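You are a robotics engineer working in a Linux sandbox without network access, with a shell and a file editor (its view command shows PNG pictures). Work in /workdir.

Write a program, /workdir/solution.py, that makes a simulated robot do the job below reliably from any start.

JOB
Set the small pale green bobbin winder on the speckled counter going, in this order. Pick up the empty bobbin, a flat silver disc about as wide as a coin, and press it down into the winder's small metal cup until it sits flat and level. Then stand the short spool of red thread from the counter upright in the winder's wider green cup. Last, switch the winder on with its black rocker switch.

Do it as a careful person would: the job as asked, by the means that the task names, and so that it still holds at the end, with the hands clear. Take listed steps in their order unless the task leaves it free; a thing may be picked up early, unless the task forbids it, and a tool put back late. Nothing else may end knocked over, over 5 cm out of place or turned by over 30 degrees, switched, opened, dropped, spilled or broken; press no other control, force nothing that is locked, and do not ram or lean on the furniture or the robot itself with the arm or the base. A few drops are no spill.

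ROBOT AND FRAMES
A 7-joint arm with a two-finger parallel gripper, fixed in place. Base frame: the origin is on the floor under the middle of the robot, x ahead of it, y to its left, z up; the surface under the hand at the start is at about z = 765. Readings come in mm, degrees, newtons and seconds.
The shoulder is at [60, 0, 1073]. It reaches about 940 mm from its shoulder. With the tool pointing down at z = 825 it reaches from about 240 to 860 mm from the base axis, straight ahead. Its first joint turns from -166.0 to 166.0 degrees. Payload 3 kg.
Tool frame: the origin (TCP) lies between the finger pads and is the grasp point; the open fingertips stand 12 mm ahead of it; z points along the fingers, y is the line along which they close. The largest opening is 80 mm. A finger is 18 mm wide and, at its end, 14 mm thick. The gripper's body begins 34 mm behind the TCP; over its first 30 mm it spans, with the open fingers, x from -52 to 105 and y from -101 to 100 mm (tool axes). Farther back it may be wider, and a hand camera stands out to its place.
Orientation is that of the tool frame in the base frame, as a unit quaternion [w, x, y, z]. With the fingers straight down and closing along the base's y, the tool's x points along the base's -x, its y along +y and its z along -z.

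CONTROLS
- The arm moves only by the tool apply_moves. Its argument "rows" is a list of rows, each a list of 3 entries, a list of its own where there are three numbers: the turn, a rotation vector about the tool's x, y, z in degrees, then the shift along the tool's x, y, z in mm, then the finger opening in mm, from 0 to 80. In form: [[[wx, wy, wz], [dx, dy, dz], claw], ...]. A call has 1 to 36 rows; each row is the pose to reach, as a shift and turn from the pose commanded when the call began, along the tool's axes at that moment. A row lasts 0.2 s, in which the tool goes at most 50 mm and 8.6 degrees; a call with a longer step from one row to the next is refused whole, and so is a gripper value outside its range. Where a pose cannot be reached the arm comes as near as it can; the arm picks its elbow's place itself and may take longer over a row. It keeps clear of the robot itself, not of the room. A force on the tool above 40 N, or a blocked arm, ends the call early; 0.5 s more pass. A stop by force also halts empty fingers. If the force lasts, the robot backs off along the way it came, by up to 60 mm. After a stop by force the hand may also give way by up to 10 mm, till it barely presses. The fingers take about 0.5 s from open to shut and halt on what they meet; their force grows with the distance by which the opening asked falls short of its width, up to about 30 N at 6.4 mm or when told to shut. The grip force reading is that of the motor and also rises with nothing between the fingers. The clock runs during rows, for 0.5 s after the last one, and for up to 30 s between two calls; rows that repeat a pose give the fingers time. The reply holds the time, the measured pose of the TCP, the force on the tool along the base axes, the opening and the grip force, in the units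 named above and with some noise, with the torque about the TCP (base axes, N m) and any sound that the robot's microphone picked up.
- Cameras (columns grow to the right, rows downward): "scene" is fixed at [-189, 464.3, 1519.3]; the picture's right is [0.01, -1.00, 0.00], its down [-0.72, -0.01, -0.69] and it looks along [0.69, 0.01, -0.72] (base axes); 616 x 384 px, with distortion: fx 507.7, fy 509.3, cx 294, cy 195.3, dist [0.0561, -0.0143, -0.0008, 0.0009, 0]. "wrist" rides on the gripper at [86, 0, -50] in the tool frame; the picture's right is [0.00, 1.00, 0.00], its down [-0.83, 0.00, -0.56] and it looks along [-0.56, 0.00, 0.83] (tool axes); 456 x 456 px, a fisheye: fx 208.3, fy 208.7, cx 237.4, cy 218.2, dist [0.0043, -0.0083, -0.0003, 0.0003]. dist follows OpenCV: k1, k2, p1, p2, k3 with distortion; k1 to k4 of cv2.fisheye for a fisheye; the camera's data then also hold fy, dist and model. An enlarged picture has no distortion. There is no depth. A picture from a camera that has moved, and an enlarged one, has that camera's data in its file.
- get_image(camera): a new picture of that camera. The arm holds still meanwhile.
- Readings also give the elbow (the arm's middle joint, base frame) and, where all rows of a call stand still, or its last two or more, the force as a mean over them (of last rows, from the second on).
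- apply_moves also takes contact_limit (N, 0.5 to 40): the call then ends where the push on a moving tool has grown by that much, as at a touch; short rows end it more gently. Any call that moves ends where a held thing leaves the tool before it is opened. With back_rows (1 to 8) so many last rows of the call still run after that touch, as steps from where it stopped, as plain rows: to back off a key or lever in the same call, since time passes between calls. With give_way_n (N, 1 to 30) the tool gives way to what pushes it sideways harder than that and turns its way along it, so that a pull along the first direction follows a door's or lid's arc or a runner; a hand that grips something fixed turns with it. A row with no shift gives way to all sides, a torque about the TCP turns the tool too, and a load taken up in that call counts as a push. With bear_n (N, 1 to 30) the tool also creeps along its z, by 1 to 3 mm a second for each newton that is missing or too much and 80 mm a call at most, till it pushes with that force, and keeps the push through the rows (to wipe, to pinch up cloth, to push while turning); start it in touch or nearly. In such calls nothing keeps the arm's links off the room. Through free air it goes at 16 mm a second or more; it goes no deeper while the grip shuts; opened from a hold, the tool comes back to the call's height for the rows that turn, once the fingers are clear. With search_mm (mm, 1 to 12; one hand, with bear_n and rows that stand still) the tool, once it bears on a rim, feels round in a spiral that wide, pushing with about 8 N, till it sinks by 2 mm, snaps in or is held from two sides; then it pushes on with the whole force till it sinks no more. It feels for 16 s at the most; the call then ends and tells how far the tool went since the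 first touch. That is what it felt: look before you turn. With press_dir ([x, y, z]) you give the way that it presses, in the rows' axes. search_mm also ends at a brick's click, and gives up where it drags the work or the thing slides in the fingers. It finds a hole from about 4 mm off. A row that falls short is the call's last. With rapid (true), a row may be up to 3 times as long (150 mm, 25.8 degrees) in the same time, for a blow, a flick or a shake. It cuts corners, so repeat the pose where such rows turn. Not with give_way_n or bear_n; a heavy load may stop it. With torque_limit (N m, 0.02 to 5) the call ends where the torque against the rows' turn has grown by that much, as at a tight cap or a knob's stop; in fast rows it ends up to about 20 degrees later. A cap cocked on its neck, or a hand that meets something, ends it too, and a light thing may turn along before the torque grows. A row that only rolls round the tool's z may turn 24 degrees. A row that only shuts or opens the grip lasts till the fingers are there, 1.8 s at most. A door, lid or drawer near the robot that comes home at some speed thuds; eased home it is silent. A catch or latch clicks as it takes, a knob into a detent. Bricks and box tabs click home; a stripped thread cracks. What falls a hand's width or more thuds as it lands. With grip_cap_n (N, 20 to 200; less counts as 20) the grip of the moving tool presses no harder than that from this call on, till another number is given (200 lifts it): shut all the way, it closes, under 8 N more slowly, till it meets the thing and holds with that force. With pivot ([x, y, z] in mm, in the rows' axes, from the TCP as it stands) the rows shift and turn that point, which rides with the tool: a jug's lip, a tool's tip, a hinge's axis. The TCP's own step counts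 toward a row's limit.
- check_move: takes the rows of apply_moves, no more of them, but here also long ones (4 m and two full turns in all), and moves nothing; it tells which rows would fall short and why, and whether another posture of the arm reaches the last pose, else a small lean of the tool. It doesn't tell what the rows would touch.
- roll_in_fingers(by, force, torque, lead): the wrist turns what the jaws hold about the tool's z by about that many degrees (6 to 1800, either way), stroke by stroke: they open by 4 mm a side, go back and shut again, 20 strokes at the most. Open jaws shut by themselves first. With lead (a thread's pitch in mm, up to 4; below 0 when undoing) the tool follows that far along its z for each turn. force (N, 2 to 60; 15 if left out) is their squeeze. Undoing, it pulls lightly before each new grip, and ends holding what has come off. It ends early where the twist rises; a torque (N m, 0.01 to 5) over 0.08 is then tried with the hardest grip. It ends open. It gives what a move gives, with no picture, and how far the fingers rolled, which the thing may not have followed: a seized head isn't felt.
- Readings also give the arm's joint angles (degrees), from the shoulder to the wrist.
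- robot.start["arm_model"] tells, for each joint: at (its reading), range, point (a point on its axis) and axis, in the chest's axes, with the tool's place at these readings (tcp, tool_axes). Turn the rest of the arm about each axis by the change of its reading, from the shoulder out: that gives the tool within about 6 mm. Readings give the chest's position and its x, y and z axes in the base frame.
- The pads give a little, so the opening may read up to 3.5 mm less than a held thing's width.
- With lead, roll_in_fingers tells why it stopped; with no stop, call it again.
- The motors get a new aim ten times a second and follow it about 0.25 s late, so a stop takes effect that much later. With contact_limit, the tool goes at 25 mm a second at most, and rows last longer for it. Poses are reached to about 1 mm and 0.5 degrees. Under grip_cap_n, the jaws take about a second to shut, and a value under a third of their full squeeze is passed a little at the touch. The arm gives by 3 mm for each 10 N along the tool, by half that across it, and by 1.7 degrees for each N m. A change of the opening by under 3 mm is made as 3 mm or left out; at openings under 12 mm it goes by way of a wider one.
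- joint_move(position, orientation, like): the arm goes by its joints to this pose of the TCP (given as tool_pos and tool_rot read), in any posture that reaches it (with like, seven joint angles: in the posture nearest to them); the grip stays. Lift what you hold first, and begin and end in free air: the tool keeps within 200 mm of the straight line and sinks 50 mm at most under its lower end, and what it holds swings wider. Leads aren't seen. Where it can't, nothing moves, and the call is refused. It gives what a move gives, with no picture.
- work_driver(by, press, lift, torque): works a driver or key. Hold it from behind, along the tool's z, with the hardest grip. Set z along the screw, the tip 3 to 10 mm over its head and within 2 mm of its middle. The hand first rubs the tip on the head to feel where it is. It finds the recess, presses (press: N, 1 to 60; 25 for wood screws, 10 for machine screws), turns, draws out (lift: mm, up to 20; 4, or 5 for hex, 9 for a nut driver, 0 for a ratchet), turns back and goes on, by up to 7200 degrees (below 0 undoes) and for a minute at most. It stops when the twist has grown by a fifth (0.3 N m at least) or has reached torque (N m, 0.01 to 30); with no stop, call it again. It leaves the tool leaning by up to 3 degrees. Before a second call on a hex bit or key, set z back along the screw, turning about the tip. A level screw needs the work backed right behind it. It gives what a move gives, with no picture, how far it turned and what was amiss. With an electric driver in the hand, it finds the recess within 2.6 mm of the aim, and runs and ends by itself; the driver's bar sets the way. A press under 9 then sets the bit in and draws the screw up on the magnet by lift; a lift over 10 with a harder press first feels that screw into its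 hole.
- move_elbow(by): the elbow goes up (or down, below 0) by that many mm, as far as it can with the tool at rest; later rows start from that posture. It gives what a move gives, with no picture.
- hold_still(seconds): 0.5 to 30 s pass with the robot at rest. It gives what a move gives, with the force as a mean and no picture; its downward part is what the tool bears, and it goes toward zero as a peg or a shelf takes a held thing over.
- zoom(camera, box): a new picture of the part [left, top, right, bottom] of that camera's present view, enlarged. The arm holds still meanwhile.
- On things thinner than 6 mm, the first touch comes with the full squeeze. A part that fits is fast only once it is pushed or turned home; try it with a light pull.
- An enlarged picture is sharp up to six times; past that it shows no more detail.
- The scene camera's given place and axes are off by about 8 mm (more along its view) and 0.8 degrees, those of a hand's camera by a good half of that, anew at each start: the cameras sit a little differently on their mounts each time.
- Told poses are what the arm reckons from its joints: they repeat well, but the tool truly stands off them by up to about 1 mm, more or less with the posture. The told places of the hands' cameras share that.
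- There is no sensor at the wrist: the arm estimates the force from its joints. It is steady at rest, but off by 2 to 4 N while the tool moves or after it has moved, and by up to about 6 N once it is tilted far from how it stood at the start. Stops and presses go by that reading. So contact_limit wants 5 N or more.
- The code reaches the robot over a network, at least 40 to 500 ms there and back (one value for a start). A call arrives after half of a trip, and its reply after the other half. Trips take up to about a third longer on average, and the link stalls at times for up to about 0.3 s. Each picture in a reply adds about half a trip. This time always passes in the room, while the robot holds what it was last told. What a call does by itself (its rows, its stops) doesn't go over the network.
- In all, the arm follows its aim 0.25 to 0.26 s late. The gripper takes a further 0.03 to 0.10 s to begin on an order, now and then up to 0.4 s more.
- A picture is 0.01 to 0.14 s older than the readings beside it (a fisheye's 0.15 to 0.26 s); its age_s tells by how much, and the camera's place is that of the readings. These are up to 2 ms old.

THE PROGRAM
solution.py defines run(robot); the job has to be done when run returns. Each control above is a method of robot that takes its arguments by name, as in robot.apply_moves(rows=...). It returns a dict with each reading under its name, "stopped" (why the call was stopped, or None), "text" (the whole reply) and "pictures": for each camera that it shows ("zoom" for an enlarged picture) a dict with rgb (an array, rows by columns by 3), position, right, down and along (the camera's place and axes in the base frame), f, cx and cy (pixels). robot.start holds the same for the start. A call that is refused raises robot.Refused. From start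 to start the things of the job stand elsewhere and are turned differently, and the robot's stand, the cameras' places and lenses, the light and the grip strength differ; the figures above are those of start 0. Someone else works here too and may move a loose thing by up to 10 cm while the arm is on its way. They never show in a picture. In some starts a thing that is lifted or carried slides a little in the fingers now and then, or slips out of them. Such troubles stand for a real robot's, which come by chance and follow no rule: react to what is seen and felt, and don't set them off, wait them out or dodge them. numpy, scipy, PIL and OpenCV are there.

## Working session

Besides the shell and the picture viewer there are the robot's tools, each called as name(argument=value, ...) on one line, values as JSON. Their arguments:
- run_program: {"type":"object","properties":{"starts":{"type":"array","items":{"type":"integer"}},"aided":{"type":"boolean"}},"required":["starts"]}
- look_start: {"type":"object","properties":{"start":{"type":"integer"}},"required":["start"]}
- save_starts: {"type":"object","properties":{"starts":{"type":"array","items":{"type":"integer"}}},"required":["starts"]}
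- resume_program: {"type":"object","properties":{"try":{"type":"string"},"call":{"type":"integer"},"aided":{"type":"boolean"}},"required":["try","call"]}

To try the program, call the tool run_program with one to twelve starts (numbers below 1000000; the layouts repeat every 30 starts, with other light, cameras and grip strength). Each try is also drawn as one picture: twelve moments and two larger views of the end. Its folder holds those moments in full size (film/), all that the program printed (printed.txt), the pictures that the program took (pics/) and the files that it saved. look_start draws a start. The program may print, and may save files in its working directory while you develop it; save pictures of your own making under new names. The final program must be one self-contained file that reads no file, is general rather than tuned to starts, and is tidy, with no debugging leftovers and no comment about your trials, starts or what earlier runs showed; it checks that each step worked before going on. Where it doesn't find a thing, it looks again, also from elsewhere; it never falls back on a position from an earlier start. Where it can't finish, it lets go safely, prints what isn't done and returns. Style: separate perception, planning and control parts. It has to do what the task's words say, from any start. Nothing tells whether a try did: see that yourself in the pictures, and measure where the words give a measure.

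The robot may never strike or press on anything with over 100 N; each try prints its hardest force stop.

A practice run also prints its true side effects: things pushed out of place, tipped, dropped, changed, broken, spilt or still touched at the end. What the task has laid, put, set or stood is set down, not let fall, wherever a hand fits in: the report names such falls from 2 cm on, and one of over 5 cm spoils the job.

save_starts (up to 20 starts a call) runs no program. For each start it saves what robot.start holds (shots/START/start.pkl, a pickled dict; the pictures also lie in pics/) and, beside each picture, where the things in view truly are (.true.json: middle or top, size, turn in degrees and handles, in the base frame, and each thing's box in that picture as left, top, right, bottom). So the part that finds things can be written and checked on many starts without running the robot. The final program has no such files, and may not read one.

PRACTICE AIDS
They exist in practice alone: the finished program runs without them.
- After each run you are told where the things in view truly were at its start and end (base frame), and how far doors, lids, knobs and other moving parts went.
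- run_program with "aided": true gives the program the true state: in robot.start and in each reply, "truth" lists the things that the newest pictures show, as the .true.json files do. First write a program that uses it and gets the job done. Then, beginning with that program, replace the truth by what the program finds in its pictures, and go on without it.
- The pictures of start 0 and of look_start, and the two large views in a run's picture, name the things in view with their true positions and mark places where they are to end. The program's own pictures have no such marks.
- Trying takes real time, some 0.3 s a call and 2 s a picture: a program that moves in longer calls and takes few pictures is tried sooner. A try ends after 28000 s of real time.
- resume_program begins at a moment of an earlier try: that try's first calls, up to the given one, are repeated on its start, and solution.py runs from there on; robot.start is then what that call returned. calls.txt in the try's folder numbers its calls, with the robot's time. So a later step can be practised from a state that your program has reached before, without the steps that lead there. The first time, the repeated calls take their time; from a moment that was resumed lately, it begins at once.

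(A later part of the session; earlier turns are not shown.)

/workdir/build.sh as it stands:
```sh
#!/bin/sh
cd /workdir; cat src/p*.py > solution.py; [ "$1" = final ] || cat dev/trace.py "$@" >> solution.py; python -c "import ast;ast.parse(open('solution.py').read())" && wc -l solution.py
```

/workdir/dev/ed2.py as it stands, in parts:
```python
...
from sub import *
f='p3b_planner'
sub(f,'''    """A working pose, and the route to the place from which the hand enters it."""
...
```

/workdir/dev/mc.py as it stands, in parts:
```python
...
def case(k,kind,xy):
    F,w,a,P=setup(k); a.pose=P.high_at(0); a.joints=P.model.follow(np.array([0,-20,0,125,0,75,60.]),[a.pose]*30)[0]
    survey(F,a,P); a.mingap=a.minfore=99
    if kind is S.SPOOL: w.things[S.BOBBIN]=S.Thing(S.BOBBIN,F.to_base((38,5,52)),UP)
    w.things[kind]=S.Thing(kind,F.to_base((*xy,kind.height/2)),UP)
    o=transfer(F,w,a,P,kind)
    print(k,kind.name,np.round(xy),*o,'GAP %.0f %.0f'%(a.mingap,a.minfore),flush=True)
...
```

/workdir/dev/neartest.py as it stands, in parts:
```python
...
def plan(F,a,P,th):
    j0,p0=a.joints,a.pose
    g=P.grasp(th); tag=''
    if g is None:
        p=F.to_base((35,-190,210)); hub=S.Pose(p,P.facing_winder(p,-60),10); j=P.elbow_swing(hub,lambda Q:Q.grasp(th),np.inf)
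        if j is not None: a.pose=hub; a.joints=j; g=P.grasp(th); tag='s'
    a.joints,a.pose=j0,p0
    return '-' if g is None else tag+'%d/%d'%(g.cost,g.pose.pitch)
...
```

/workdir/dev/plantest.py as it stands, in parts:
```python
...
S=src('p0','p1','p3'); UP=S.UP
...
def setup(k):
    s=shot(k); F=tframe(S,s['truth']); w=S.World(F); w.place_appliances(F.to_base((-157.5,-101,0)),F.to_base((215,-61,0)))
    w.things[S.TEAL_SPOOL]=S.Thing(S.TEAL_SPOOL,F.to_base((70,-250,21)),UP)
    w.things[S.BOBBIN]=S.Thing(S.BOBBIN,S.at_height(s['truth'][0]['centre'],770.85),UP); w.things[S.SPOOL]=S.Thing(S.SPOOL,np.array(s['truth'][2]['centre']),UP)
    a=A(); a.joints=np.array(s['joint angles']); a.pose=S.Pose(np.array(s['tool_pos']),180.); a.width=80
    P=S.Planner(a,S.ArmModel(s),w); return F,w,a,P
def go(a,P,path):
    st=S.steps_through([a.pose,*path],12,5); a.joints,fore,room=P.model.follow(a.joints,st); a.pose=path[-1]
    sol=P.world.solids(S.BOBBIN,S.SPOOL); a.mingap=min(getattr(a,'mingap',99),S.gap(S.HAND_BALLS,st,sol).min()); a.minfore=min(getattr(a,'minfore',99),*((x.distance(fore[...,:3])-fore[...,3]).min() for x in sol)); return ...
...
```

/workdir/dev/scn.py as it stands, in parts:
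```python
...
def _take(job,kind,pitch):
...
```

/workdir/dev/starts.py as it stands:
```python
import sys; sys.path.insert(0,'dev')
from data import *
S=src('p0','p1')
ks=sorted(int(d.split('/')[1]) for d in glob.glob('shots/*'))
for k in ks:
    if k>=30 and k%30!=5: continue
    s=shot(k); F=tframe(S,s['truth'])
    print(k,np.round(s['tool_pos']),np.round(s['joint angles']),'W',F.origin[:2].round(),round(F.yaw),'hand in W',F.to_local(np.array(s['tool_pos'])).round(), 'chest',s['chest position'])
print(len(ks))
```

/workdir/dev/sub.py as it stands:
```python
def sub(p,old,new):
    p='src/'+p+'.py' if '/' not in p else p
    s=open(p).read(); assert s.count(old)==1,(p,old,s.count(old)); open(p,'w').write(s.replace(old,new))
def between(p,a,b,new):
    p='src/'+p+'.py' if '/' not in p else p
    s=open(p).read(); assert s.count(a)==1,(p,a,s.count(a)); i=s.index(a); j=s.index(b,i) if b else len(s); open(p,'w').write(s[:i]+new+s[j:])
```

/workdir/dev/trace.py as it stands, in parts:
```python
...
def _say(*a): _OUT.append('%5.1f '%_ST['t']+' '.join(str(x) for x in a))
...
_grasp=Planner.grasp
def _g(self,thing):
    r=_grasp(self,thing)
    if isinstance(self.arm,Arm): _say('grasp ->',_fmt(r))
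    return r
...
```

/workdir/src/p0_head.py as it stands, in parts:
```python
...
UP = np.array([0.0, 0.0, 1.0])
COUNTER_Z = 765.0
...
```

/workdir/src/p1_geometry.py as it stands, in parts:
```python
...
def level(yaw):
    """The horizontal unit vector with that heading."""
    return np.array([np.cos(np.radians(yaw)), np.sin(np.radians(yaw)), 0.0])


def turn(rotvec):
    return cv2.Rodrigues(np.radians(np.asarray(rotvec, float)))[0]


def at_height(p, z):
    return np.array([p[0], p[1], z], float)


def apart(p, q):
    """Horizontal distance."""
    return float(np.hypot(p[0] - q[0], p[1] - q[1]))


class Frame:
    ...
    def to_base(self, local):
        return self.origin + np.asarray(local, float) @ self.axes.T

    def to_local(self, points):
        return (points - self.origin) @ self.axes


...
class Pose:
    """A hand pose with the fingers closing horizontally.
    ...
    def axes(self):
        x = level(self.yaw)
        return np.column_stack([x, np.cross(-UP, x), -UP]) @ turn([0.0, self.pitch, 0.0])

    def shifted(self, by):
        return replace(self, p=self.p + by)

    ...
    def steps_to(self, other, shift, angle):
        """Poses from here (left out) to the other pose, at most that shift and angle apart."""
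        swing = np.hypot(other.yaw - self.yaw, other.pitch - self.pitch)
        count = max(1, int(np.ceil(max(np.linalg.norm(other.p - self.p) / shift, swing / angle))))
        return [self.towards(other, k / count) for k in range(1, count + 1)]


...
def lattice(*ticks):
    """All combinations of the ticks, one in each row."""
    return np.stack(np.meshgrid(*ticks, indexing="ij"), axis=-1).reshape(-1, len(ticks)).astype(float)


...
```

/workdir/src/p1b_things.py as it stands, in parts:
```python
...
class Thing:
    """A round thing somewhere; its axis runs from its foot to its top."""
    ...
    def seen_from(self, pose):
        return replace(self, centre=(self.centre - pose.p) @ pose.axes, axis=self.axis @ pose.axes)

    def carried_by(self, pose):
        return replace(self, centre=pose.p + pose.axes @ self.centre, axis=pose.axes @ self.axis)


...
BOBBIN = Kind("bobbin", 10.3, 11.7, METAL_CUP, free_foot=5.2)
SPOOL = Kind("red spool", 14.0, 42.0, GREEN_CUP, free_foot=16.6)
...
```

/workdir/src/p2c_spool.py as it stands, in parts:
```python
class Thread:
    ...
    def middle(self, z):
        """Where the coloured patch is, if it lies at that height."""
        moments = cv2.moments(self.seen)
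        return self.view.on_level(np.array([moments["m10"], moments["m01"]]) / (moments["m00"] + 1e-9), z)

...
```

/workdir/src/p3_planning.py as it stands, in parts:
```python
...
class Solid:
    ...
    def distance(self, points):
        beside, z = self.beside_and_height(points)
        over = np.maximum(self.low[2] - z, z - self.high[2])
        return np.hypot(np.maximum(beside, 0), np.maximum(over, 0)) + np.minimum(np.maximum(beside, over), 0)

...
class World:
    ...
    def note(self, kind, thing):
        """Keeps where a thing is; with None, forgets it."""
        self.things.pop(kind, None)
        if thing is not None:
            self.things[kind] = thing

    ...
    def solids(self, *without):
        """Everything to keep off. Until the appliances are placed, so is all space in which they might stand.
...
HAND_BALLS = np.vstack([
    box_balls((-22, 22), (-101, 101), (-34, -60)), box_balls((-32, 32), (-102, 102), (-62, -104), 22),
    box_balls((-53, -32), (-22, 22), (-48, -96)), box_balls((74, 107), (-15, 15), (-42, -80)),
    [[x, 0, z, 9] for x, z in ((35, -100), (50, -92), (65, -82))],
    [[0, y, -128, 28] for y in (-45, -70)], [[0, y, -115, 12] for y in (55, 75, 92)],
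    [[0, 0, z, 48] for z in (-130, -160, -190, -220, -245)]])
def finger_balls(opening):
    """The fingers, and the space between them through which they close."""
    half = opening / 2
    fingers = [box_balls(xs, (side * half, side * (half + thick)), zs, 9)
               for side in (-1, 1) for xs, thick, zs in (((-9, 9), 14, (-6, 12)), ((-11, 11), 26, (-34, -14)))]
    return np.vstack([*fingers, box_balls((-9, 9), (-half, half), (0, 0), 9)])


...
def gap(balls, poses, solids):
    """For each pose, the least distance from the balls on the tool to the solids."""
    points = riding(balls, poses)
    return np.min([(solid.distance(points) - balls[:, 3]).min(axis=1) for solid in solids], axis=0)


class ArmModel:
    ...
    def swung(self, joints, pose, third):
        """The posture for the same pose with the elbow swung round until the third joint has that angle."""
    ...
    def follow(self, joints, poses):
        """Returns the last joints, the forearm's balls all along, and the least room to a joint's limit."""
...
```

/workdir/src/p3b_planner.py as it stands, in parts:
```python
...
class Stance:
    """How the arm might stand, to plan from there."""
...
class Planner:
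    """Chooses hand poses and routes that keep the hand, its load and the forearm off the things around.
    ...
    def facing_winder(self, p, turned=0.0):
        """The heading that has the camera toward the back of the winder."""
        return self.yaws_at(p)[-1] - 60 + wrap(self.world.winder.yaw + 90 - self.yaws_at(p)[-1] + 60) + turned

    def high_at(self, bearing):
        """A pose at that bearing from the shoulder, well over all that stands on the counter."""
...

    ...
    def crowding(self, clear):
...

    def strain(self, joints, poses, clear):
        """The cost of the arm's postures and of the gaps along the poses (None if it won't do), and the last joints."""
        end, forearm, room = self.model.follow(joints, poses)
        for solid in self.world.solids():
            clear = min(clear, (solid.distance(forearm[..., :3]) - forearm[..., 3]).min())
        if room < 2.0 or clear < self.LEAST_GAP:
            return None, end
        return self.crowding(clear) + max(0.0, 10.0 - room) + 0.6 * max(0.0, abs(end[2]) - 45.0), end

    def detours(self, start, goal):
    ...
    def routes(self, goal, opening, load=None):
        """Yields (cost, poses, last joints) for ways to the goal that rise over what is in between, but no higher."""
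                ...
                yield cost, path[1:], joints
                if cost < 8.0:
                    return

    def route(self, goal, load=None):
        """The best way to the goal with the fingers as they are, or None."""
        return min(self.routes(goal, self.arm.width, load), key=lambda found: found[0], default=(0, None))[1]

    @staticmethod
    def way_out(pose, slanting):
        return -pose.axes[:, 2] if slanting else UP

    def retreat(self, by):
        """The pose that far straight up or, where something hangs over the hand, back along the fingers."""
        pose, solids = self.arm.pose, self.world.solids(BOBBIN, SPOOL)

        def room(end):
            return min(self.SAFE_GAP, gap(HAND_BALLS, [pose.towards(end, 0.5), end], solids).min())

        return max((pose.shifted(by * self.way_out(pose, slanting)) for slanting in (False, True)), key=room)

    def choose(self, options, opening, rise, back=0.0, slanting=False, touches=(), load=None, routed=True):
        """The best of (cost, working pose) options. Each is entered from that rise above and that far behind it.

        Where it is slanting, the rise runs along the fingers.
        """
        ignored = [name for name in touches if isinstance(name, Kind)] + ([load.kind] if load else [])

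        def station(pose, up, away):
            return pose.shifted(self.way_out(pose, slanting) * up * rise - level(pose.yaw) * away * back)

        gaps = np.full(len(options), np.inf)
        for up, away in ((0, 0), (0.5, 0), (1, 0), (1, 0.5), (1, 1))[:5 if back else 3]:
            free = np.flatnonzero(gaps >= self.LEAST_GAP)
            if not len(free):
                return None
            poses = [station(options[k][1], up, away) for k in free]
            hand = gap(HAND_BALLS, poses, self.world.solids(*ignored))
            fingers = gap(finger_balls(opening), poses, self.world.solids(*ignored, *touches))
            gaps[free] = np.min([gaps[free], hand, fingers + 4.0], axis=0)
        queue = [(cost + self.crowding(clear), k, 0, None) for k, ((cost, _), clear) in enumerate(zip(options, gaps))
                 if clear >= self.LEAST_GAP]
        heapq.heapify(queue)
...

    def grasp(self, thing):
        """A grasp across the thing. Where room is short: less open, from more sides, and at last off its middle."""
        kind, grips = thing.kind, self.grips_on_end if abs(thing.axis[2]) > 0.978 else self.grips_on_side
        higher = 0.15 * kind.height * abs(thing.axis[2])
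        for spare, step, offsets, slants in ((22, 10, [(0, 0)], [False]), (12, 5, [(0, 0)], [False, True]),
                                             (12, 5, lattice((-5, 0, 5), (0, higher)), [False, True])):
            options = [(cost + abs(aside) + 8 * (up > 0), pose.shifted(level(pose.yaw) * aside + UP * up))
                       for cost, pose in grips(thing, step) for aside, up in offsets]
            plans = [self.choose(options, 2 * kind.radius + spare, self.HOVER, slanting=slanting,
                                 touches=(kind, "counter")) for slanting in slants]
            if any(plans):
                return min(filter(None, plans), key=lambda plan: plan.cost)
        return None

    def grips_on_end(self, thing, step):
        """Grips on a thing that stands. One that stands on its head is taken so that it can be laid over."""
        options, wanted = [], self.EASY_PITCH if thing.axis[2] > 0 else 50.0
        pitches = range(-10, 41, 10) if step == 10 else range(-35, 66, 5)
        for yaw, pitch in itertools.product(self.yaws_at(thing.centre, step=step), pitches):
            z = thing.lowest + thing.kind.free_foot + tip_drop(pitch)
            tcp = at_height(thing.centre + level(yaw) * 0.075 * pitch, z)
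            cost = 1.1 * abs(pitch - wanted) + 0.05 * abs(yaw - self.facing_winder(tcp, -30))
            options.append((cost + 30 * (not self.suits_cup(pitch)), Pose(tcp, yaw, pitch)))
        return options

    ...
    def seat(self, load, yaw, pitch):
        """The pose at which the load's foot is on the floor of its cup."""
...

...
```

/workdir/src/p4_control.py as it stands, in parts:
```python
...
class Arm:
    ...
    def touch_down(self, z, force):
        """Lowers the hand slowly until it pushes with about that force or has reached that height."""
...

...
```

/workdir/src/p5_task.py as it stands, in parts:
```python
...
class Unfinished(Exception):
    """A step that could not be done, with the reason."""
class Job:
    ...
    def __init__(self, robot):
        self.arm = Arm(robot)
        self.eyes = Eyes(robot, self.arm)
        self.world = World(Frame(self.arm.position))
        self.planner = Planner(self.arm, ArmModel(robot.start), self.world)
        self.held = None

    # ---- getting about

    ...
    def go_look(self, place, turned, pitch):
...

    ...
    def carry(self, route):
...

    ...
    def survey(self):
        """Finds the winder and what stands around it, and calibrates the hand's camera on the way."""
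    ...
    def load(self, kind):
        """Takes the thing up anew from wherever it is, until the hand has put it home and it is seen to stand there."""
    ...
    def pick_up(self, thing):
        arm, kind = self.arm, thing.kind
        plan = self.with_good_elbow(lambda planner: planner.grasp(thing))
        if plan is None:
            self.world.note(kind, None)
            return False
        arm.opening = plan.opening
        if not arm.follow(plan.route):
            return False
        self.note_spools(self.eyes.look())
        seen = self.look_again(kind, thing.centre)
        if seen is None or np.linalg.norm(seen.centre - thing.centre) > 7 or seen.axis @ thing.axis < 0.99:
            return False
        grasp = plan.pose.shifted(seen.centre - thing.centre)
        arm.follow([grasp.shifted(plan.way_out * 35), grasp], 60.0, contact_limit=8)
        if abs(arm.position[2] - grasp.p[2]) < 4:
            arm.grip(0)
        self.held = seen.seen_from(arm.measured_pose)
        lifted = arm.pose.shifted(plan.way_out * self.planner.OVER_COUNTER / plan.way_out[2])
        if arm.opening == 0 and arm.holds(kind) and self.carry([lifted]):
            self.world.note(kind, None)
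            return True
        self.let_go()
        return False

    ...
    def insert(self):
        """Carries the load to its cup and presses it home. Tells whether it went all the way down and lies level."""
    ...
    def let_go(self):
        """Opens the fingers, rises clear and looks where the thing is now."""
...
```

```bash
cd /workdir; grep -h "^14 " /tmp/mc0.txt; grep -h " D" /tmp/mc[01AB].txt | grep -v "^14 "; python dev/starts.py | cut -c1-150 | head -31
```

```text
14 bobbin [  70. -283.] G440/20 0s I450 GAP 19 99
14 bobbin [  89. -350.] G470/20 0s I450 GAP 33 56
14 bobbin [ 154. -356.] G460/20 0s D20 tilt0 G450/20 0s D20 tilt0 cNone NOGRASP 508s GAP 15 99
14 bobbin [ 208. -349.] G410/10 0s I450 GAP 15 99
14 bobbin [ 165. -226.] G380/20 0s I450 GAP 16 99
14 bobbin [ 116. -239.] G200/20 0s I450 GAP 14 90
14 red spool [  45. -371.] G480/20 1s I480 GAP 29 29
14 red spool [  76. -326.] G420/10 1s I470 GAP 19 65
14 red spool [  33. -291.] G430/20 0s I470 GAP 26 94
14 red spool [ -10. -246.] G420/20 0s I470 GAP 26 93
14 red spool [ -68. -279.] G440/20 0s I470 GAP 15 91
14 red spool [ -62. -339.] G420/20 0s I470 GAP 18 92
14 red spool [ -58. -402.] G430/10 1s I470 GAP 19 66
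14 red spool [   3. -385.] G490/20 1s NODOWN GAP 55 99
20 bobbin [-122. -112.] c103 G350/-20 slant 10s D-10 tilt0 G210/20 1s I450 GAP 9 42
11 bobbin [-142. -158.] c143 G370/-30 slant 63s D-20 tilt0 G450/20 0s I450 GAP 5 20
17 red spool [-117.  -97.] c83 G360/-20 slant 10s D-20 tilt0 G480/20 1s I470 GAP 20 35
19 bobbin [-131. -131.] c100 G360/-25 slant 10s D-20 tilt0 G480/20 1s I450 GAP 11 59
19 bobbin [-145. -197.] c115 G360/-25 slant 10s D-20 tilt0 G450/20 0s I450 GAP 7 99
29 bobbin [-199. -236.] c109 G450/50 10s D40 tilt0 G450/20 0s I450 GAP 6 95
1 red spool [-113.  -73.] c136 SWING45 c78 G360/-10 slant 15s D-10 tilt0 G480/20 1s I470 GAP 5 13
9 red spool [-120. -146.] c86 G360/-20 slant 12s D-20 tilt0 G480/20 1s I470 GAP 16 45
0 [ 421.  241. 1097.] [ 33. -21.   0. 137.   0.  64.  34.] W [418. 657.] -45 hand in W [ 297. -292.  332.] chest [0.0, 0.0, 1073.0]
1 [ 136.  539. 1150.] [ 80.  -3.   2. 111.   0.  72.  82.] W [488. 657.] -45 hand in W [-165. -332.  385.] chest [-0.1, -0.1, 1072.9]
2 [ 124.  383. 1076.] [ 78. -28.   2. 146.   1.  62.  80.] W [488. 657.] -45 hand in W [ -63. -451.  311.] chest [0.2, -0.0, 1073.0]
3 [ 365.  397. 1126.] [ 52. -10.   0. 122.   0.  68.  52.] W [710. 220.] -90 hand in W [-177. -345.  361.] chest [0.0, -0.1, 1072.9]
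4 [ 368. -157. 1102.] [-25. -38.  -2. 150.  -1.  69. -26.] W [760. 120.] -90 hand in W [ 277. -392.  338.] chest [0.1, 0.2, 1073.0]
5 [ 286.  392. 1122.] [ 72. -19. -10. 131.  -4.  68.  63.] W [347. 657.] -45 hand in W [ 145. -231.  357.] chest [0.0, 0.0, 1072.8]
6 [ 148.  437. 1116.] [ 78. -20.   1. 133.   0.  67.  78.] W [488. 657.] -45 hand in W [ -85. -396.  352.] chest [-0.1, -0.0, 1073.2]
7 [ 400.  297. 1139.] [ 41. -19.   0. 129.   0.  70.  41.] W [760. 170.] -90 hand in W [-127. -360.  374.] chest [-0.0, 0.0, 1073.0]
8 [ -46.  458. 1120.] [ 52. -23.  46. 128.  17.  70.  89.] W [488. 657.] -45 hand in W [-236. -519.  355.] chest [-0.2, -0.1, 1073.1]
9 [ -33.  492. 1094.] [ 56. -12.  42. 125.   9.  64.  94.] W [382. 622.] -45 hand in W [-201. -385.  329.] chest [-0.1, 0.1, 1073.0]
10 [ -82.  478. 1140.] [ 51. -18.  50. 120.  14.  72.  95.] W [453. 693.] -45 hand in W [-226. -530.  376.] chest [0.2, 0.0, 1072.9]
11 [ -37.  456. 1169.] [ 51. -24.  43. 122.  17.  77.  88.] W [418. 587.] -45 hand in W [-229. -414.  404.] chest [-0.1, -0.1, 1073.0]
12 [ 322.  363. 1155.] [ 53. -20.   1. 128.   0.  73.  54.] W [453. 622.] -45 hand in W [  91. -276.  390.] chest [0.1, -0.0, 1073.1]
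13 [-160.  458. 1102.] [ 96.  -8.  19. 123.   3.  65. 113.] W [453. 693.] -45 hand in W [-267. -599.  337.] chest [-0.0, -0.0, 1073.2]
14 [ 349.  139. 1090.] [ 59. -49. -28. 153. -22.  73.  46.] W [418. 657.] -45 hand in W [ 318. -415.  326.] chest [-0.1, 0.0, 1072.9]
15 [  34.  380. 1076.] [ 68. -33.  24. 147.  14.  64.  82.] W [418. 657.] -45 hand in W [ -75. -467.  311.] chest [0.0, -0.0, 1072.9]
16 [ 349.  274. 1145.] [ 41. -29.   2. 136.   1.  73.  43.] W [418. 657.] -45 hand in W [ 223. -320.  380.] chest [-0.0, -0.1, 1073.1]
17 [ 149.  467. 1151.] [ 78. -15.   1. 123.   0.  72.  79.] W [418. 657.] -45 hand in W [ -55. -324.  386.] chest [0.1, -0.1, 1073.0]
18 [ 468.  183. 1154.] [ 23. -20.   1. 128.   0.  72.  24.] W [382. 693.] -45 hand in W [ 422. -300.  389.] chest [-0.1, -0.1, 1073.0]
19 [ -12.  457. 1100.] [ 50. -23.  45. 131.  17.  67.  85.] W [453. 693.] -45 hand in W [-161. -496.  335.] chest [0.2, -0.1, 1072.9]
20 [   8.  543. 1166.] [ 78.  -3.  17. 108.   1.  75.  95.] W [382. 693.] -45 hand in W [-158. -370.  400.] chest [-0.0, -0.1, 1072.9]
21 [  89.  365. 1116.] [ 74. -35.  10. 145.   6.  70.  80.] W [418. 728.] -45 hand in W [  25. -489.  351.] chest [0.1, -0.1, 1072.8]
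22 [ 524.  190. 1074.] [ 22.  -8.   0. 127.  -0.  61.  23.] W [418. 657.] -45 hand in W [ 406. -255.  309.] chest [-0.0, -0.0, 1073.0]
23 [ 425.  319. 1120.] [ 40. -13.   1. 125.   0.  67.  41.] W [453. 693.] -45 hand in W [ 245. -284.  355.] chest [0.1, 0.2, 1073.0]
24 [ 517. -138. 1134.] [ -7. -15.  -9. 125.  -2.  69. -15.] W [760. 170.] -90 hand in W [ 308. -243.  369.] chest [0.0, 0.1, 1073.1]
25 [ 357.  329. 1090.] [ 48. -19.   0. 136.   0.  63.  48.] W [418. 587.] -45 hand in W [ 140. -226.  325.] chest [-0.1, -0.3, 1073.0]
26 [ 392.  257. 1176.] [ 36. -25.   1. 129.   1.  76.  37.] W [453. 622.] -45 hand in W [ 216. -301.  411.] chest [-0.0, 0.1, 1073.0]
27 [ 345.  203. 1142.] [ 39. -38.  -3. 144.  -2.  74.  37.] W [760. 170.] -90 hand in W [ -33. -415.  377.] chest [0.1, 0.1, 1073.0]
28 [ 250.  495. 1112.] [ 68.  -5.   1. 118.   0.  67.  69.] W [418. 586.] -45 hand in W [ -54. -183.  347.] chest [-0.2, -0.1, 1073.0]
29 [ 505.  212. 1091.] [ 24. -10.   1. 127.   0.  63.  25.] W [382. 693.] -45 hand in W [ 428. -253.  326.] chest [-0.0, 0.2, 1072.8]
35 [ 113.  465. 1124.] [ 72. -16.  10. 128.   3.  68.  81.] W [347. 657.] -45 hand in W [ -29. -301.  359.] chest [0.1, -0.1, 1073.1]
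```

```bash
cd /workdir; cat > dev/t14.py <<'EOF'
import sys; sys.path.insert(0,'dev')
from mc import *
for kind,xy in((S.SPOOL,(3,-385)),(S.BOBBIN,(154,-356))):
    F,w,a,P=setup(14); a.pose=P.high_at(0); a.joints=P.model.follow(np.array([0,-20,0,125,0,75,60.]),[a.pose]*30)[0]
    survey(F,a,P); print('joints',a.joints, {k.name:F.to_local(t.centre) for k,t in w.things.items()})
    if kind is S.SPOOL: w.things[S.BOBBIN]=S.Thing(S.BOBBIN,F.to_base((38,5,52)),UP)
    th=w.things[kind]=S.Thing(kind,F.to_base((*xy,kind.height/2)),UP); a.width=2*kind.radius+22
    g=P.grasp(th); go(a,P,g.route+[g.pose]); load=th.seen_from(g.pose); a.width=2*kind.radius; go(a,P,[g.pose.shifted(UP*20)])
    print(g.cost,a.joints,P.model.limits.T)
    goal=P.seat(load,F.yaw+450,20); goal=goal.shifted(UP*30-S.level(goal.yaw)*62)
    old=P.strain
    def st(j,poses,clear):
        r=old(j,poses,clear); e,f,room=P.model.follow(j,poses); print('  clear %.1f room %.0f'%(clear,room),r[0],r[1],'top %.0f'%(max(p.p[2] for p in poses)-765)); return r
    P.strain=st
    print([c for c,_,_ in P.routes(goal,40,load)])
EOF
python dev/t14.py; cat /tmp/mc[01].txt | wc -l;  grep -h "NO\|LOOP\|Error\|survey" /tmp/mc[01].txt
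```

```text
joints [  42.  -23.   30.  152.    4.   30. -156.] {'teal spool': array([  70., -250.,   21.]), 'bobbin': array([ 160., -291.,    6.]), 'red spool': array([  -2., -333.,   21.])}
8.428702924359595 [  44.   15.   36.  165.   20.  -19. -208.] [[-164.  -99. -164.   48. -164.  -33. -209.]
 [ 164.   99.  164.  174.  164.  179.  119.]]
  clear 25.0 room -3 None [  98.   43.  -34.  103.   30.   25. -176.] top 104
  clear 25.0 room 4 5.583901274854981 [  41.   40.   27.  101.  -48.   30. -126.] top 261
  clear 25.0 room -2 None [  91.   40.  -27.  103.   20.   23. -170.] top 104
  clear 25.0 room -3 None [  95.   42.  -31.  103.   26.   24. -173.] top 104
  clear 25.0 room -6 None [  91.   40.  -26.  103.   20.   23. -169.] top 104
  clear 25.0 room -3 None [  91.   40.  -27.  103.   20.   23. -169.] top 104
  clear 25.0 room -9 None [  89.   39.  -24.  104.   16.   22. -167.] top 104
  clear 24.3 room -3 None [ 102.   45.  -39.  102.   38.   27. -181.] top 104
  clear 23.8 room -6 None [ 103.   46.  -40.  102.   40.   27. -182.] top 104
[np.float64(46.19507759441667)]
joints [  42.  -23.   30.  152.    4.   30. -156.] {'teal spool': array([  70., -250.,   21.]), 'bobbin': array([ 160., -291.,    6.]), 'red spool': array([  -2., -333.,   21.])}
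11.318591058005067 [  8.  13.  35. 157. -76.  12. -79.] [[-164.  -99. -164.   48. -164.  -33. -209.]
 [ 164.   99.  164.  174.  164.  179.  119.]]
  clear 25.0 room 17 0.0 [  21.   43.   41.  107.  -63.   32. -123.] top 94
[np.float64(6.591227623517006)]
230
14 bobbin [ 154. -356.] G460/20 0s D20 tilt0 G450/20 0s D20 tilt0 cNone NOGRASP 508s GAP 15 99
14 red spool [   3. -385.] G490/20 1s NODOWN GAP 55 99
20 bobbin [-99.  -5.] cNone NOGRASP 65s GAP 99 99
```

```bash
cd /workdir; cat > dev/ed4.py <<'EOF'
import sys; sys.path.insert(0,'dev')
from sub import *
f='p3b_planner'
sub(f,"""        return self.crowding(clear) + max(0.0, 10.0 - room) + 0.6 * max(0.0, abs(end[2]) - 45.0), end
""","""        twisted_elbow, straight_wrist = max(0.0, abs(end[2]) - 45.0), max(0.0, 18.0 - end[5])
        return self.crowding(clear) + 1.5 * max(0.0, 12.0 - room) + 0.6 * (twisted_elbow + straight_wrist), end
""")
sub(f,'''    def grasp(self, thing):
        """A grasp across the thing. Where room is short: less open, from more sides, and at last off its middle."""
''','''    def grasp(self, thing, tried=()):
        """A grasp across the thing, best unlike the poses that were tried on it before.

        Where room is short it is less open, comes from more sides, and at last is off the thing's middle.
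        """
        def repeats(pose):
            return sum(len(pose.steps_to(other, 7.0, 15.0)) == 1 for other in tried)

''')
sub(f,"""            options = [(cost + abs(aside) + 8 * (up > 0), pose.shifted(level(pose.yaw) * aside + UP * up))
                       for cost, pose in grips(thing, step) for aside, up in offsets]
""","""            options = [(cost + abs(aside) + 8 * (up > 0), pose.shifted(level(pose.yaw) * aside + UP * up))
                       for cost, pose in grips(thing, step) for aside, up in offsets]
            options = [(cost + 12 * repeats(pose), pose) for cost, pose in options]
""")
f='p5_task'
sub(f,"        self.held = None\n\n    # ---- getting","        self.held, self.grasps = None, []\n\n    # ---- getting")
sub(f,"planner.grasp(thing))","planner.grasp(thing, self.grasps))")
sub(f,"""        arm.opening = plan.opening
        if not arm.follow(plan.route):""","""        self.grasps.append(plan.pose)
        arm.opening = plan.opening
        if not arm.follow(plan.route):""")
sub('dev/trace.py',"def _g(self,thing):\n    r=_grasp(self,thing)","def _g(self,*thing):\n    r=_grasp(self,*thing)")
EOF
python dev/ed4.py; ./build.sh; python - <<'EOF'
import sys; sys.path.insert(0,'dev')
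from mc import *
case(14,S.SPOOL,(3,-385)); case(14,S.BOBBIN,(154,-356)); case(14,S.BOBBIN,(153.6,-356.4));  case(14,S.BOBBIN,(154.4,-355.6))
EOF
export OMP_NUM_THREADS=1 OPENBLAS_NUM_THREADS=1; (nohup python dev/mc.py 2 0 > /tmp/mc0.txt 2>&1 &) ; (nohup python dev/mc.py 3 1 > /tmp/mc1.txt 2>&1 &)
```

```text
1845 solution.py
14 red spool [   3 -385] G420/10 1s I470 GAP 26 66
14 bobbin [ 154 -356] G250/20 1s I450 GAP 16 87
14 bobbin [ 154. -356.] G250/20 1s I450 GAP 16 88
14 bobbin [ 154. -356.] G250/20 1s I450 GAP 16 87
```

```bash
cd /workdir; cat > dev/ed5.py <<'EOF'
import sys; sys.path.insert(0,'dev')
from sub import *
f='p3b_planner'
between(f,'    def grasp(self','    def grips_on_end','''    @staticmethod
    def grasp_styles(thing):
        """Yields (opening, angle step, offsets ahead, aside and up, slants), for ever less room round the thing."""
        width, higher = 2 * thing.kind.radius, 0.15 * thing.kind.height * abs(thing.axis[2])
        yield width + 22, 10, np.zeros((1, 3)), (False,)
        yield width + 12, 5, np.zeros((1, 3)), (False, True)
        yield width + 12, 5, lattice((-5, 0, 5), (0,), (0, higher)), (False, True)
        if thing.kind is BOBBIN and thing.tilt < 5:  # The nearer finger slides it to the middle of the hand.
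            yield 80.0, 5, lattice((0,), (-24, 24), (0, higher)), (False, True)

    def grasp(self, thing, tried=()):
        """A grasp across the thing, best unlike the poses that were tried on it before."""
        def repeats(pose):
            return sum(len(pose.steps_to(other, 7.0, 15.0)) == 1 for other in tried if apart(pose.p, other.p) < 7.0)

        grips = self.grips_on_end if abs(thing.axis[2]) > 0.978 else self.grips_on_side
        for opening, step, offsets, slants in self.grasp_styles(thing):
            options = [(cost + abs(offset[0]) + 8 * (offset[2] > 0), pose.shifted(turn(UP * pose.yaw) @ offset))
                       for cost, pose in grips(thing, step) for offset in offsets]
            options = [(cost + 12 * repeats(pose), pose) for cost, pose in options]
            plans = [self.choose(options, opening, self.HOVER, slanting=slanting, touches=(thing.kind, "counter"))
                     for slanting in slants]
            if any(plans):
                return min(filter(None, plans), key=lambda plan: plan.cost)
        return None

''')
f='p5_task'
sub(f,"""        self.held = seen.seen_from(arm.measured_pose)
""","""        self.held = seen.seen_from(arm.measured_pose)
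        if arm.opening == 0:
            self.held = replace(self.held, centre=self.held.centre * (1, 0, 1))
""")
EOF
python dev/ed5.py; ./build.sh; sed -n '/def pick_up/,/def check_load/p' src/p5_task.py; python - <<'EOF'
import sys; sys.path.insert(0,'dev')
from mc import *
case(4,S.BOBBIN,(-123,-20)); case(20,S.BOBBIN,(-99,-5)); case(0,S.BOBBIN,(-125,-30))
EOF
```

```text
1852 solution.py
    def pick_up(self, thing):
        arm, kind = self.arm, thing.kind
        plan = self.with_good_elbow(lambda planner: planner.grasp(thing, self.grasps))
        if plan is None:
            self.world.note(kind, None)
            return False
        self.grasps.append(plan.pose)
        arm.opening = plan.opening
        if not arm.follow(plan.route):
            return False
        self.note_spools(self.eyes.look())
        seen = self.look_again(kind, thing.centre)
        if seen is None or np.linalg.norm(seen.centre - thing.centre) > 7 or seen.axis @ thing.axis < 0.99:
            return False
        grasp = plan.pose.shifted(seen.centre - thing.centre)
        arm.follow([grasp.shifted(plan.way_out * 35), grasp], 60.0, contact_limit=8)
        if abs(arm.position[2] - grasp.p[2]) < 4:
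            arm.grip(0)
        self.held = seen.seen_from(arm.measured_pose)
        if arm.opening == 0:
            self.held = replace(self.held, centre=self.held.centre * (1, 0, 1))
        lifted = arm.pose.shifted(plan.way_out * self.planner.OVER_COUNTER / plan.way_out[2])
        if arm.opening == 0 and arm.holds(kind) and self.carry([lifted]):
            self.world.note(kind, None)
            return True
        self.let_go()
        return False

    def check_load(self):
4 bobbin [-123  -20] cNone NOGRASP 132s GAP 99 99
20 bobbin [-99  -5] cNone NOGRASP 137s GAP 99 99
0 bobbin [-125  -30] c113 G350/-25 slant 132s D-20 tilt0 G420/20 0s I450 GAP 8 6
```

```bash
cd /workdir; cat > dev/t4.py <<'EOF'
import sys; sys.path.insert(0,'dev')
from mc import *
for k,xy in((4,(-123,-20)),(20,(-99,-5))):
    F,w,a,P=setup(k); a.pose=P.high_at(0); a.joints=P.model.follow(np.array([0,-20,0,125,0,75,60.]),[a.pose]*30)[0]
    survey(F,a,P); th=w.things[S.BOBBIN]=S.Thing(S.BOBBIN,F.to_base((*xy,5.85)),UP)
    print(k,'shoulder',F.to_local(P.model.shoulder))
    out=[]
    for c,pose in P.grips_on_end(th,5):
        for off in S.lattice((-5,0,5),(-24,0,24),(1.75,)):
            out.append((pose.shifted(S.turn(UP*pose.yaw)@off),off))
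    sol=w.solids(S.BOBBIN); ps=[p for p,o in out]
    g=np.concatenate([S.gap(S.HAND_BALLS[::2],ps[i:i+500],sol) for i in range(0,len(ps),500)])
    for i in np.argsort(-g)[:14]:
        p,o=out[i]; j=P.model.follow(a.joints,a.pose.steps_to(p,40,15))[0]; e,fore,room=P.model.follow(j,[p]*2)
        print('yaw %d pitch %d'%(p.yaw-F.yaw,p.pitch),o,'hand %.1f'%g[i],'fing %.1f'%S.gap(S.finger_balls(80 if o[1] else 33),[p],w.solids(S.BOBBIN,'counter'))[0],'fore %.0f room %.0f'%(min((x.distance(fore[...,:3])-fore[...,3]).min() for x in w.solids()),room),e)
EOF
python dev/t4.py
```

```text
4 shoulder [ 120. -700.  308.]
yaw 190 pitch 15 [  5. -24.   2.] hand 6.6 fing 12.8 fore -51 room 27 [10. 57. 10. 75.  8. 47. 90.]
yaw 190 pitch 15 [  0. -24.   2.] hand 6.6 fing 17.7 fore -47 room 27 [ 9. 57. 10. 75.  9. 48. 89.]
yaw 190 pitch 15 [ -5. -24.   2.] hand 6.6 fing 22.7 fore -43 room 27 [ 9. 57. 10. 75.  9. 48. 89.]
yaw 180 pitch 15 [  5. -24.   2.] hand 6.6 fing 23.6 fore -50 room 21 [11. 56.  9. 78. 11. 43. 98.]
yaw 185 pitch 15 [  0. -24.   2.] hand 6.6 fing 23.3 fore -46 room 26 [10. 56. 10. 77.  9. 45. 93.]
yaw 185 pitch 15 [  5. -24.   2.] hand 6.6 fing 18.3 fore -50 room 25 [10. 56. 10. 76.  9. 45. 94.]
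yaw 175 pitch 15 [  5. -24.   2.] hand 6.6 fing 21.0 fore -50 room 17 [ 11.  55.   8.  79.  11.  41. 102.]
yaw 180 pitch 15 [  0. -24.   2.] hand 6.5 fing 28.6 fore -46 room 22 [10. 55.  9. 78. 11. 43. 97.]
yaw 175 pitch 15 [5. 0. 2.] hand 6.3 fing 21.0 fore -52 room 17 [ 11.  51.   9.  87.  12.  37. 102.]
yaw 175 pitch 15 [0. 0. 2.] hand 5.9 fing 26.0 fore -47 room 17 [ 10.  51.   9.  87.  12.  37. 102.]
yaw 345 pitch -25 [  5. -24.   2.] hand 5.6 fing 11.6 fore -35 room 51 [  4.  47.  16.  99.  24.  25. -82.]
yaw 185 pitch 15 [ -5. -24.   2.] hand 5.5 fing 28.3 fore -42 room 26 [ 9. 56. 10. 77. 10. 45. 93.]
yaw 175 pitch 15 [-5.  0.  2.] hand 5.4 fing 30.9 fore -43 room 18 [ 10.  51.   9.  88.  12.  37. 101.]
yaw 185 pitch 20 [  5. -24.   2.] hand 5.3 fing 17.2 fore -38 room 29 [ 7. 57. 13. 77. 12. 45. 90.]
20 shoulder [ 263. -718.  308.]
yaw 340 pitch 5 [ 5. 24.  2.] hand 10.0 fing 2.8 fore -24 room -90 [ 73.  98.  18.  -4. -22.  89. -45.]
yaw 345 pitch 10 [ 5. 24.  2.] hand 10.0 fing 7.5 fore 3 room -90 [ 68.  81.  13.  28. -20.  79. -43.]
yaw 345 pitch 5 [ 0. 24.  2.] hand 10.0 fing 12.7 fore -33 room -90 [ 68.  86.  16.  19. -20.  79. -46.]
yaw 345 pitch 5 [ 5. 24.  2.] hand 10.0 fing 7.8 fore -26 room -90 [ 69.  90.  21.  11. -25.  83. -47.]
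yaw 365 pitch 5 [ 5. 24.  2.] hand 10.0 fing 16.0 fore -35 room -90 [ 60.  60.  16.  69. -23.  57. -57.]
yaw 365 pitch 5 [5. 0. 2.] hand 10.0 fing 16.0 fore -37 room -22 [ 66.  84.  26.  26. -32.  76. -61.]
yaw 355 pitch 5 [5. 0. 2.] hand 10.0 fing 15.2 fore -40 room -18 [ 65.  81.  26.  30. -31.  75. -51.]
yaw 355 pitch 5 [ 5. 24.  2.] hand 10.0 fing 15.8 fore -29 room -90 [ 69.  90.  22.  11. -26.  82. -56.]
yaw 360 pitch 5 [ 5. 24.  2.] hand 10.0 fing 18.6 fore -30 room -90 [ 70.  91.  21.  10. -26.  82. -61.]
yaw 360 pitch 5 [5. 0. 2.] hand 10.0 fing 18.6 fore -39 room -19 [ 65.  82.  26.  29. -32.  75. -56.]
yaw 370 pitch 5 [5. 0. 2.] hand 10.0 fing 13.0 fore -37 room -22 [ 65.  84.  28.  26. -34.  75. -66.]
yaw 350 pitch 5 [ 5. 24.  2.] hand 10.0 fing 11.9 fore -28 room -90 [ 69.  91.  22.  10. -26.  83. -51.]
yaw 375 pitch 5 [5. 0. 2.] hand 10.0 fing 9.2 fore -35 room -19 [ 64.  82.  29.  29. -35.  74. -70.]
yaw 350 pitch 5 [5. 0. 2.] hand 9.9 fing 11.7 fore -40 room -15 [ 64.  80.  25.  33. -30.  74. -46.]
```

```bash
cd /workdir; cat > dev/t5.py <<'EOF'
import sys; sys.path.insert(0,'dev')
from mc import *
for k,xy in((4,(-123,-20)),(20,(-99,-5))):
    F,w,a,P=setup(k); a.pose=P.high_at(0); a.joints=P.model.follow(np.array([0,-20,0,125,0,75,60.]),[a.pose]*30)[0]
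    survey(F,a,P); th=w.things[S.BOBBIN]=S.Thing(S.BOBBIN,F.to_base((*xy,5.85)),UP)
    p=F.to_base((35,-190,210)); hub=S.Pose(p,P.facing_winder(p,-60),10); go(a,P,P.route(hub))
    for third in(65,85,-60):
        j=P.model.swung(a.joints,hub,third); g=S.Planner(S.Stance(hub,j,80),P.model,w).grasp(th)
        print(k,third,j,g and (g.cost,g.pose.yaw-F.yaw,g.pose.pitch,g.opening),flush=True)
EOF
python dev/t5.py;  cat /tmp/mc[01].txt | wc -l;  grep -h "NO\|LOOP\|Error\|survey" /tmp/mc[01].txt
```

```text
4 65 [-53.   2.  65. 134. -17.  44. -97.] None
4 85 [-73.  12.  85. 133. -29.  47. -88.] None
4 -60 [  71.    2.  -60.  134.  -12.   43. -100.] None
20 65 [ 10.  24.  65. 118. -38.  57. -69.] None
20 85 [ -1.  50.  85. 115. -63.  76. -56.] None
20 -60 [ 128.   20.  -60.  120.   10.   49. -102.] None
282
4 bobbin [-88.   0.] cNone NOGRASP 103s GAP 99 99
4 bobbin [-143.  -21.] cNone NOGRASP 97s GAP 99 99
```

```bash
cd /workdir; cat >> dev/scn.py <<'EOF'
def _put2(job,xy,yaw,pitch):
    arm=job.arm; F=job.world.winder; p=F.to_base((*xy,0)); pose=Pose(np.zeros(3),job.planner.facing_winder(p,yaw-90),pitch); th=job.held.carried_by(pose)
    goal=pose.shifted(at_height(p-th.centre,COUNTER_Z-th.lowest)); way=-goal.axes[:,2]
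    r=job.planner.route(goal.shifted(way*30+UP*3),job.held)
    if r is None: raise Unfinished('scenario: no route')
    job.carry(r); job.carry([goal.shifted(UP*4)]); arm.touch_down(goal.p[2]-4,6); _say('PUT')
    kind=job.held.kind; job.let_go(); job.world.note(kind,job.world.things.get(kind)); job.go_look(*job.SEARCH_VIEWS[0])
def _slide(job):
    old=Planner.grasp_styles; n=[0]
    def st(thing):
        if thing.kind is BOBBIN and len(job.grasps)<2: return [list(old(thing))[-1]]
        return old(thing)
    Planner.grasp_styles=staticmethod(st)
EOF
python - <<'EOF'
import sys; sys.path.insert(0,'dev')
from sub import *
sub('dev/mkscn.py',"CODE={\n","""CODE={
'spool_wheel':"job.load(BOBBIN); _take(job,SPOOL,-25); _put2(job,(-134,-110),0,-25)",
'bob_wheel':"_take(job,BOBBIN,-25); _put2(job,(-134,-110),0,-25)",
'bob_wheel2':"_take(job,BOBBIN,-25); _put2(job,(-138,-150),0,-25)",
'bob_front':"_take(job,BOBBIN,50); _put2(job,(-200,-237),90,50)",
'slide':"_slide(job)",
""")
EOF
ls shots | tr '\n' ' '; python dev/mkscn.py 30:spool_wheel 31:bob_wheel 47:bob_wheel2 59:bob_front 33:slide 52:slide; cat /tmp/mc[01].txt | wc -l; pgrep -f mc.py
```

```text
0 1 10 11 12 13 14 15 16 17 18 19 2 20 21 22 23 24 25 26 27 28 29 3 30 31 32 33 34 35 36 37 38 39 4 40 41 42 43 44 45 46 47 48 49 5 50 51 52 53 54 55 56 57 58 59 6 60 61 62 63 64 65 66 67 68 69 7 70 71 72 73 74 75 76 77 78 79 8 80 81 82 83 84 85 86 87 88 89 9 1904 solution.py
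282
2995
```

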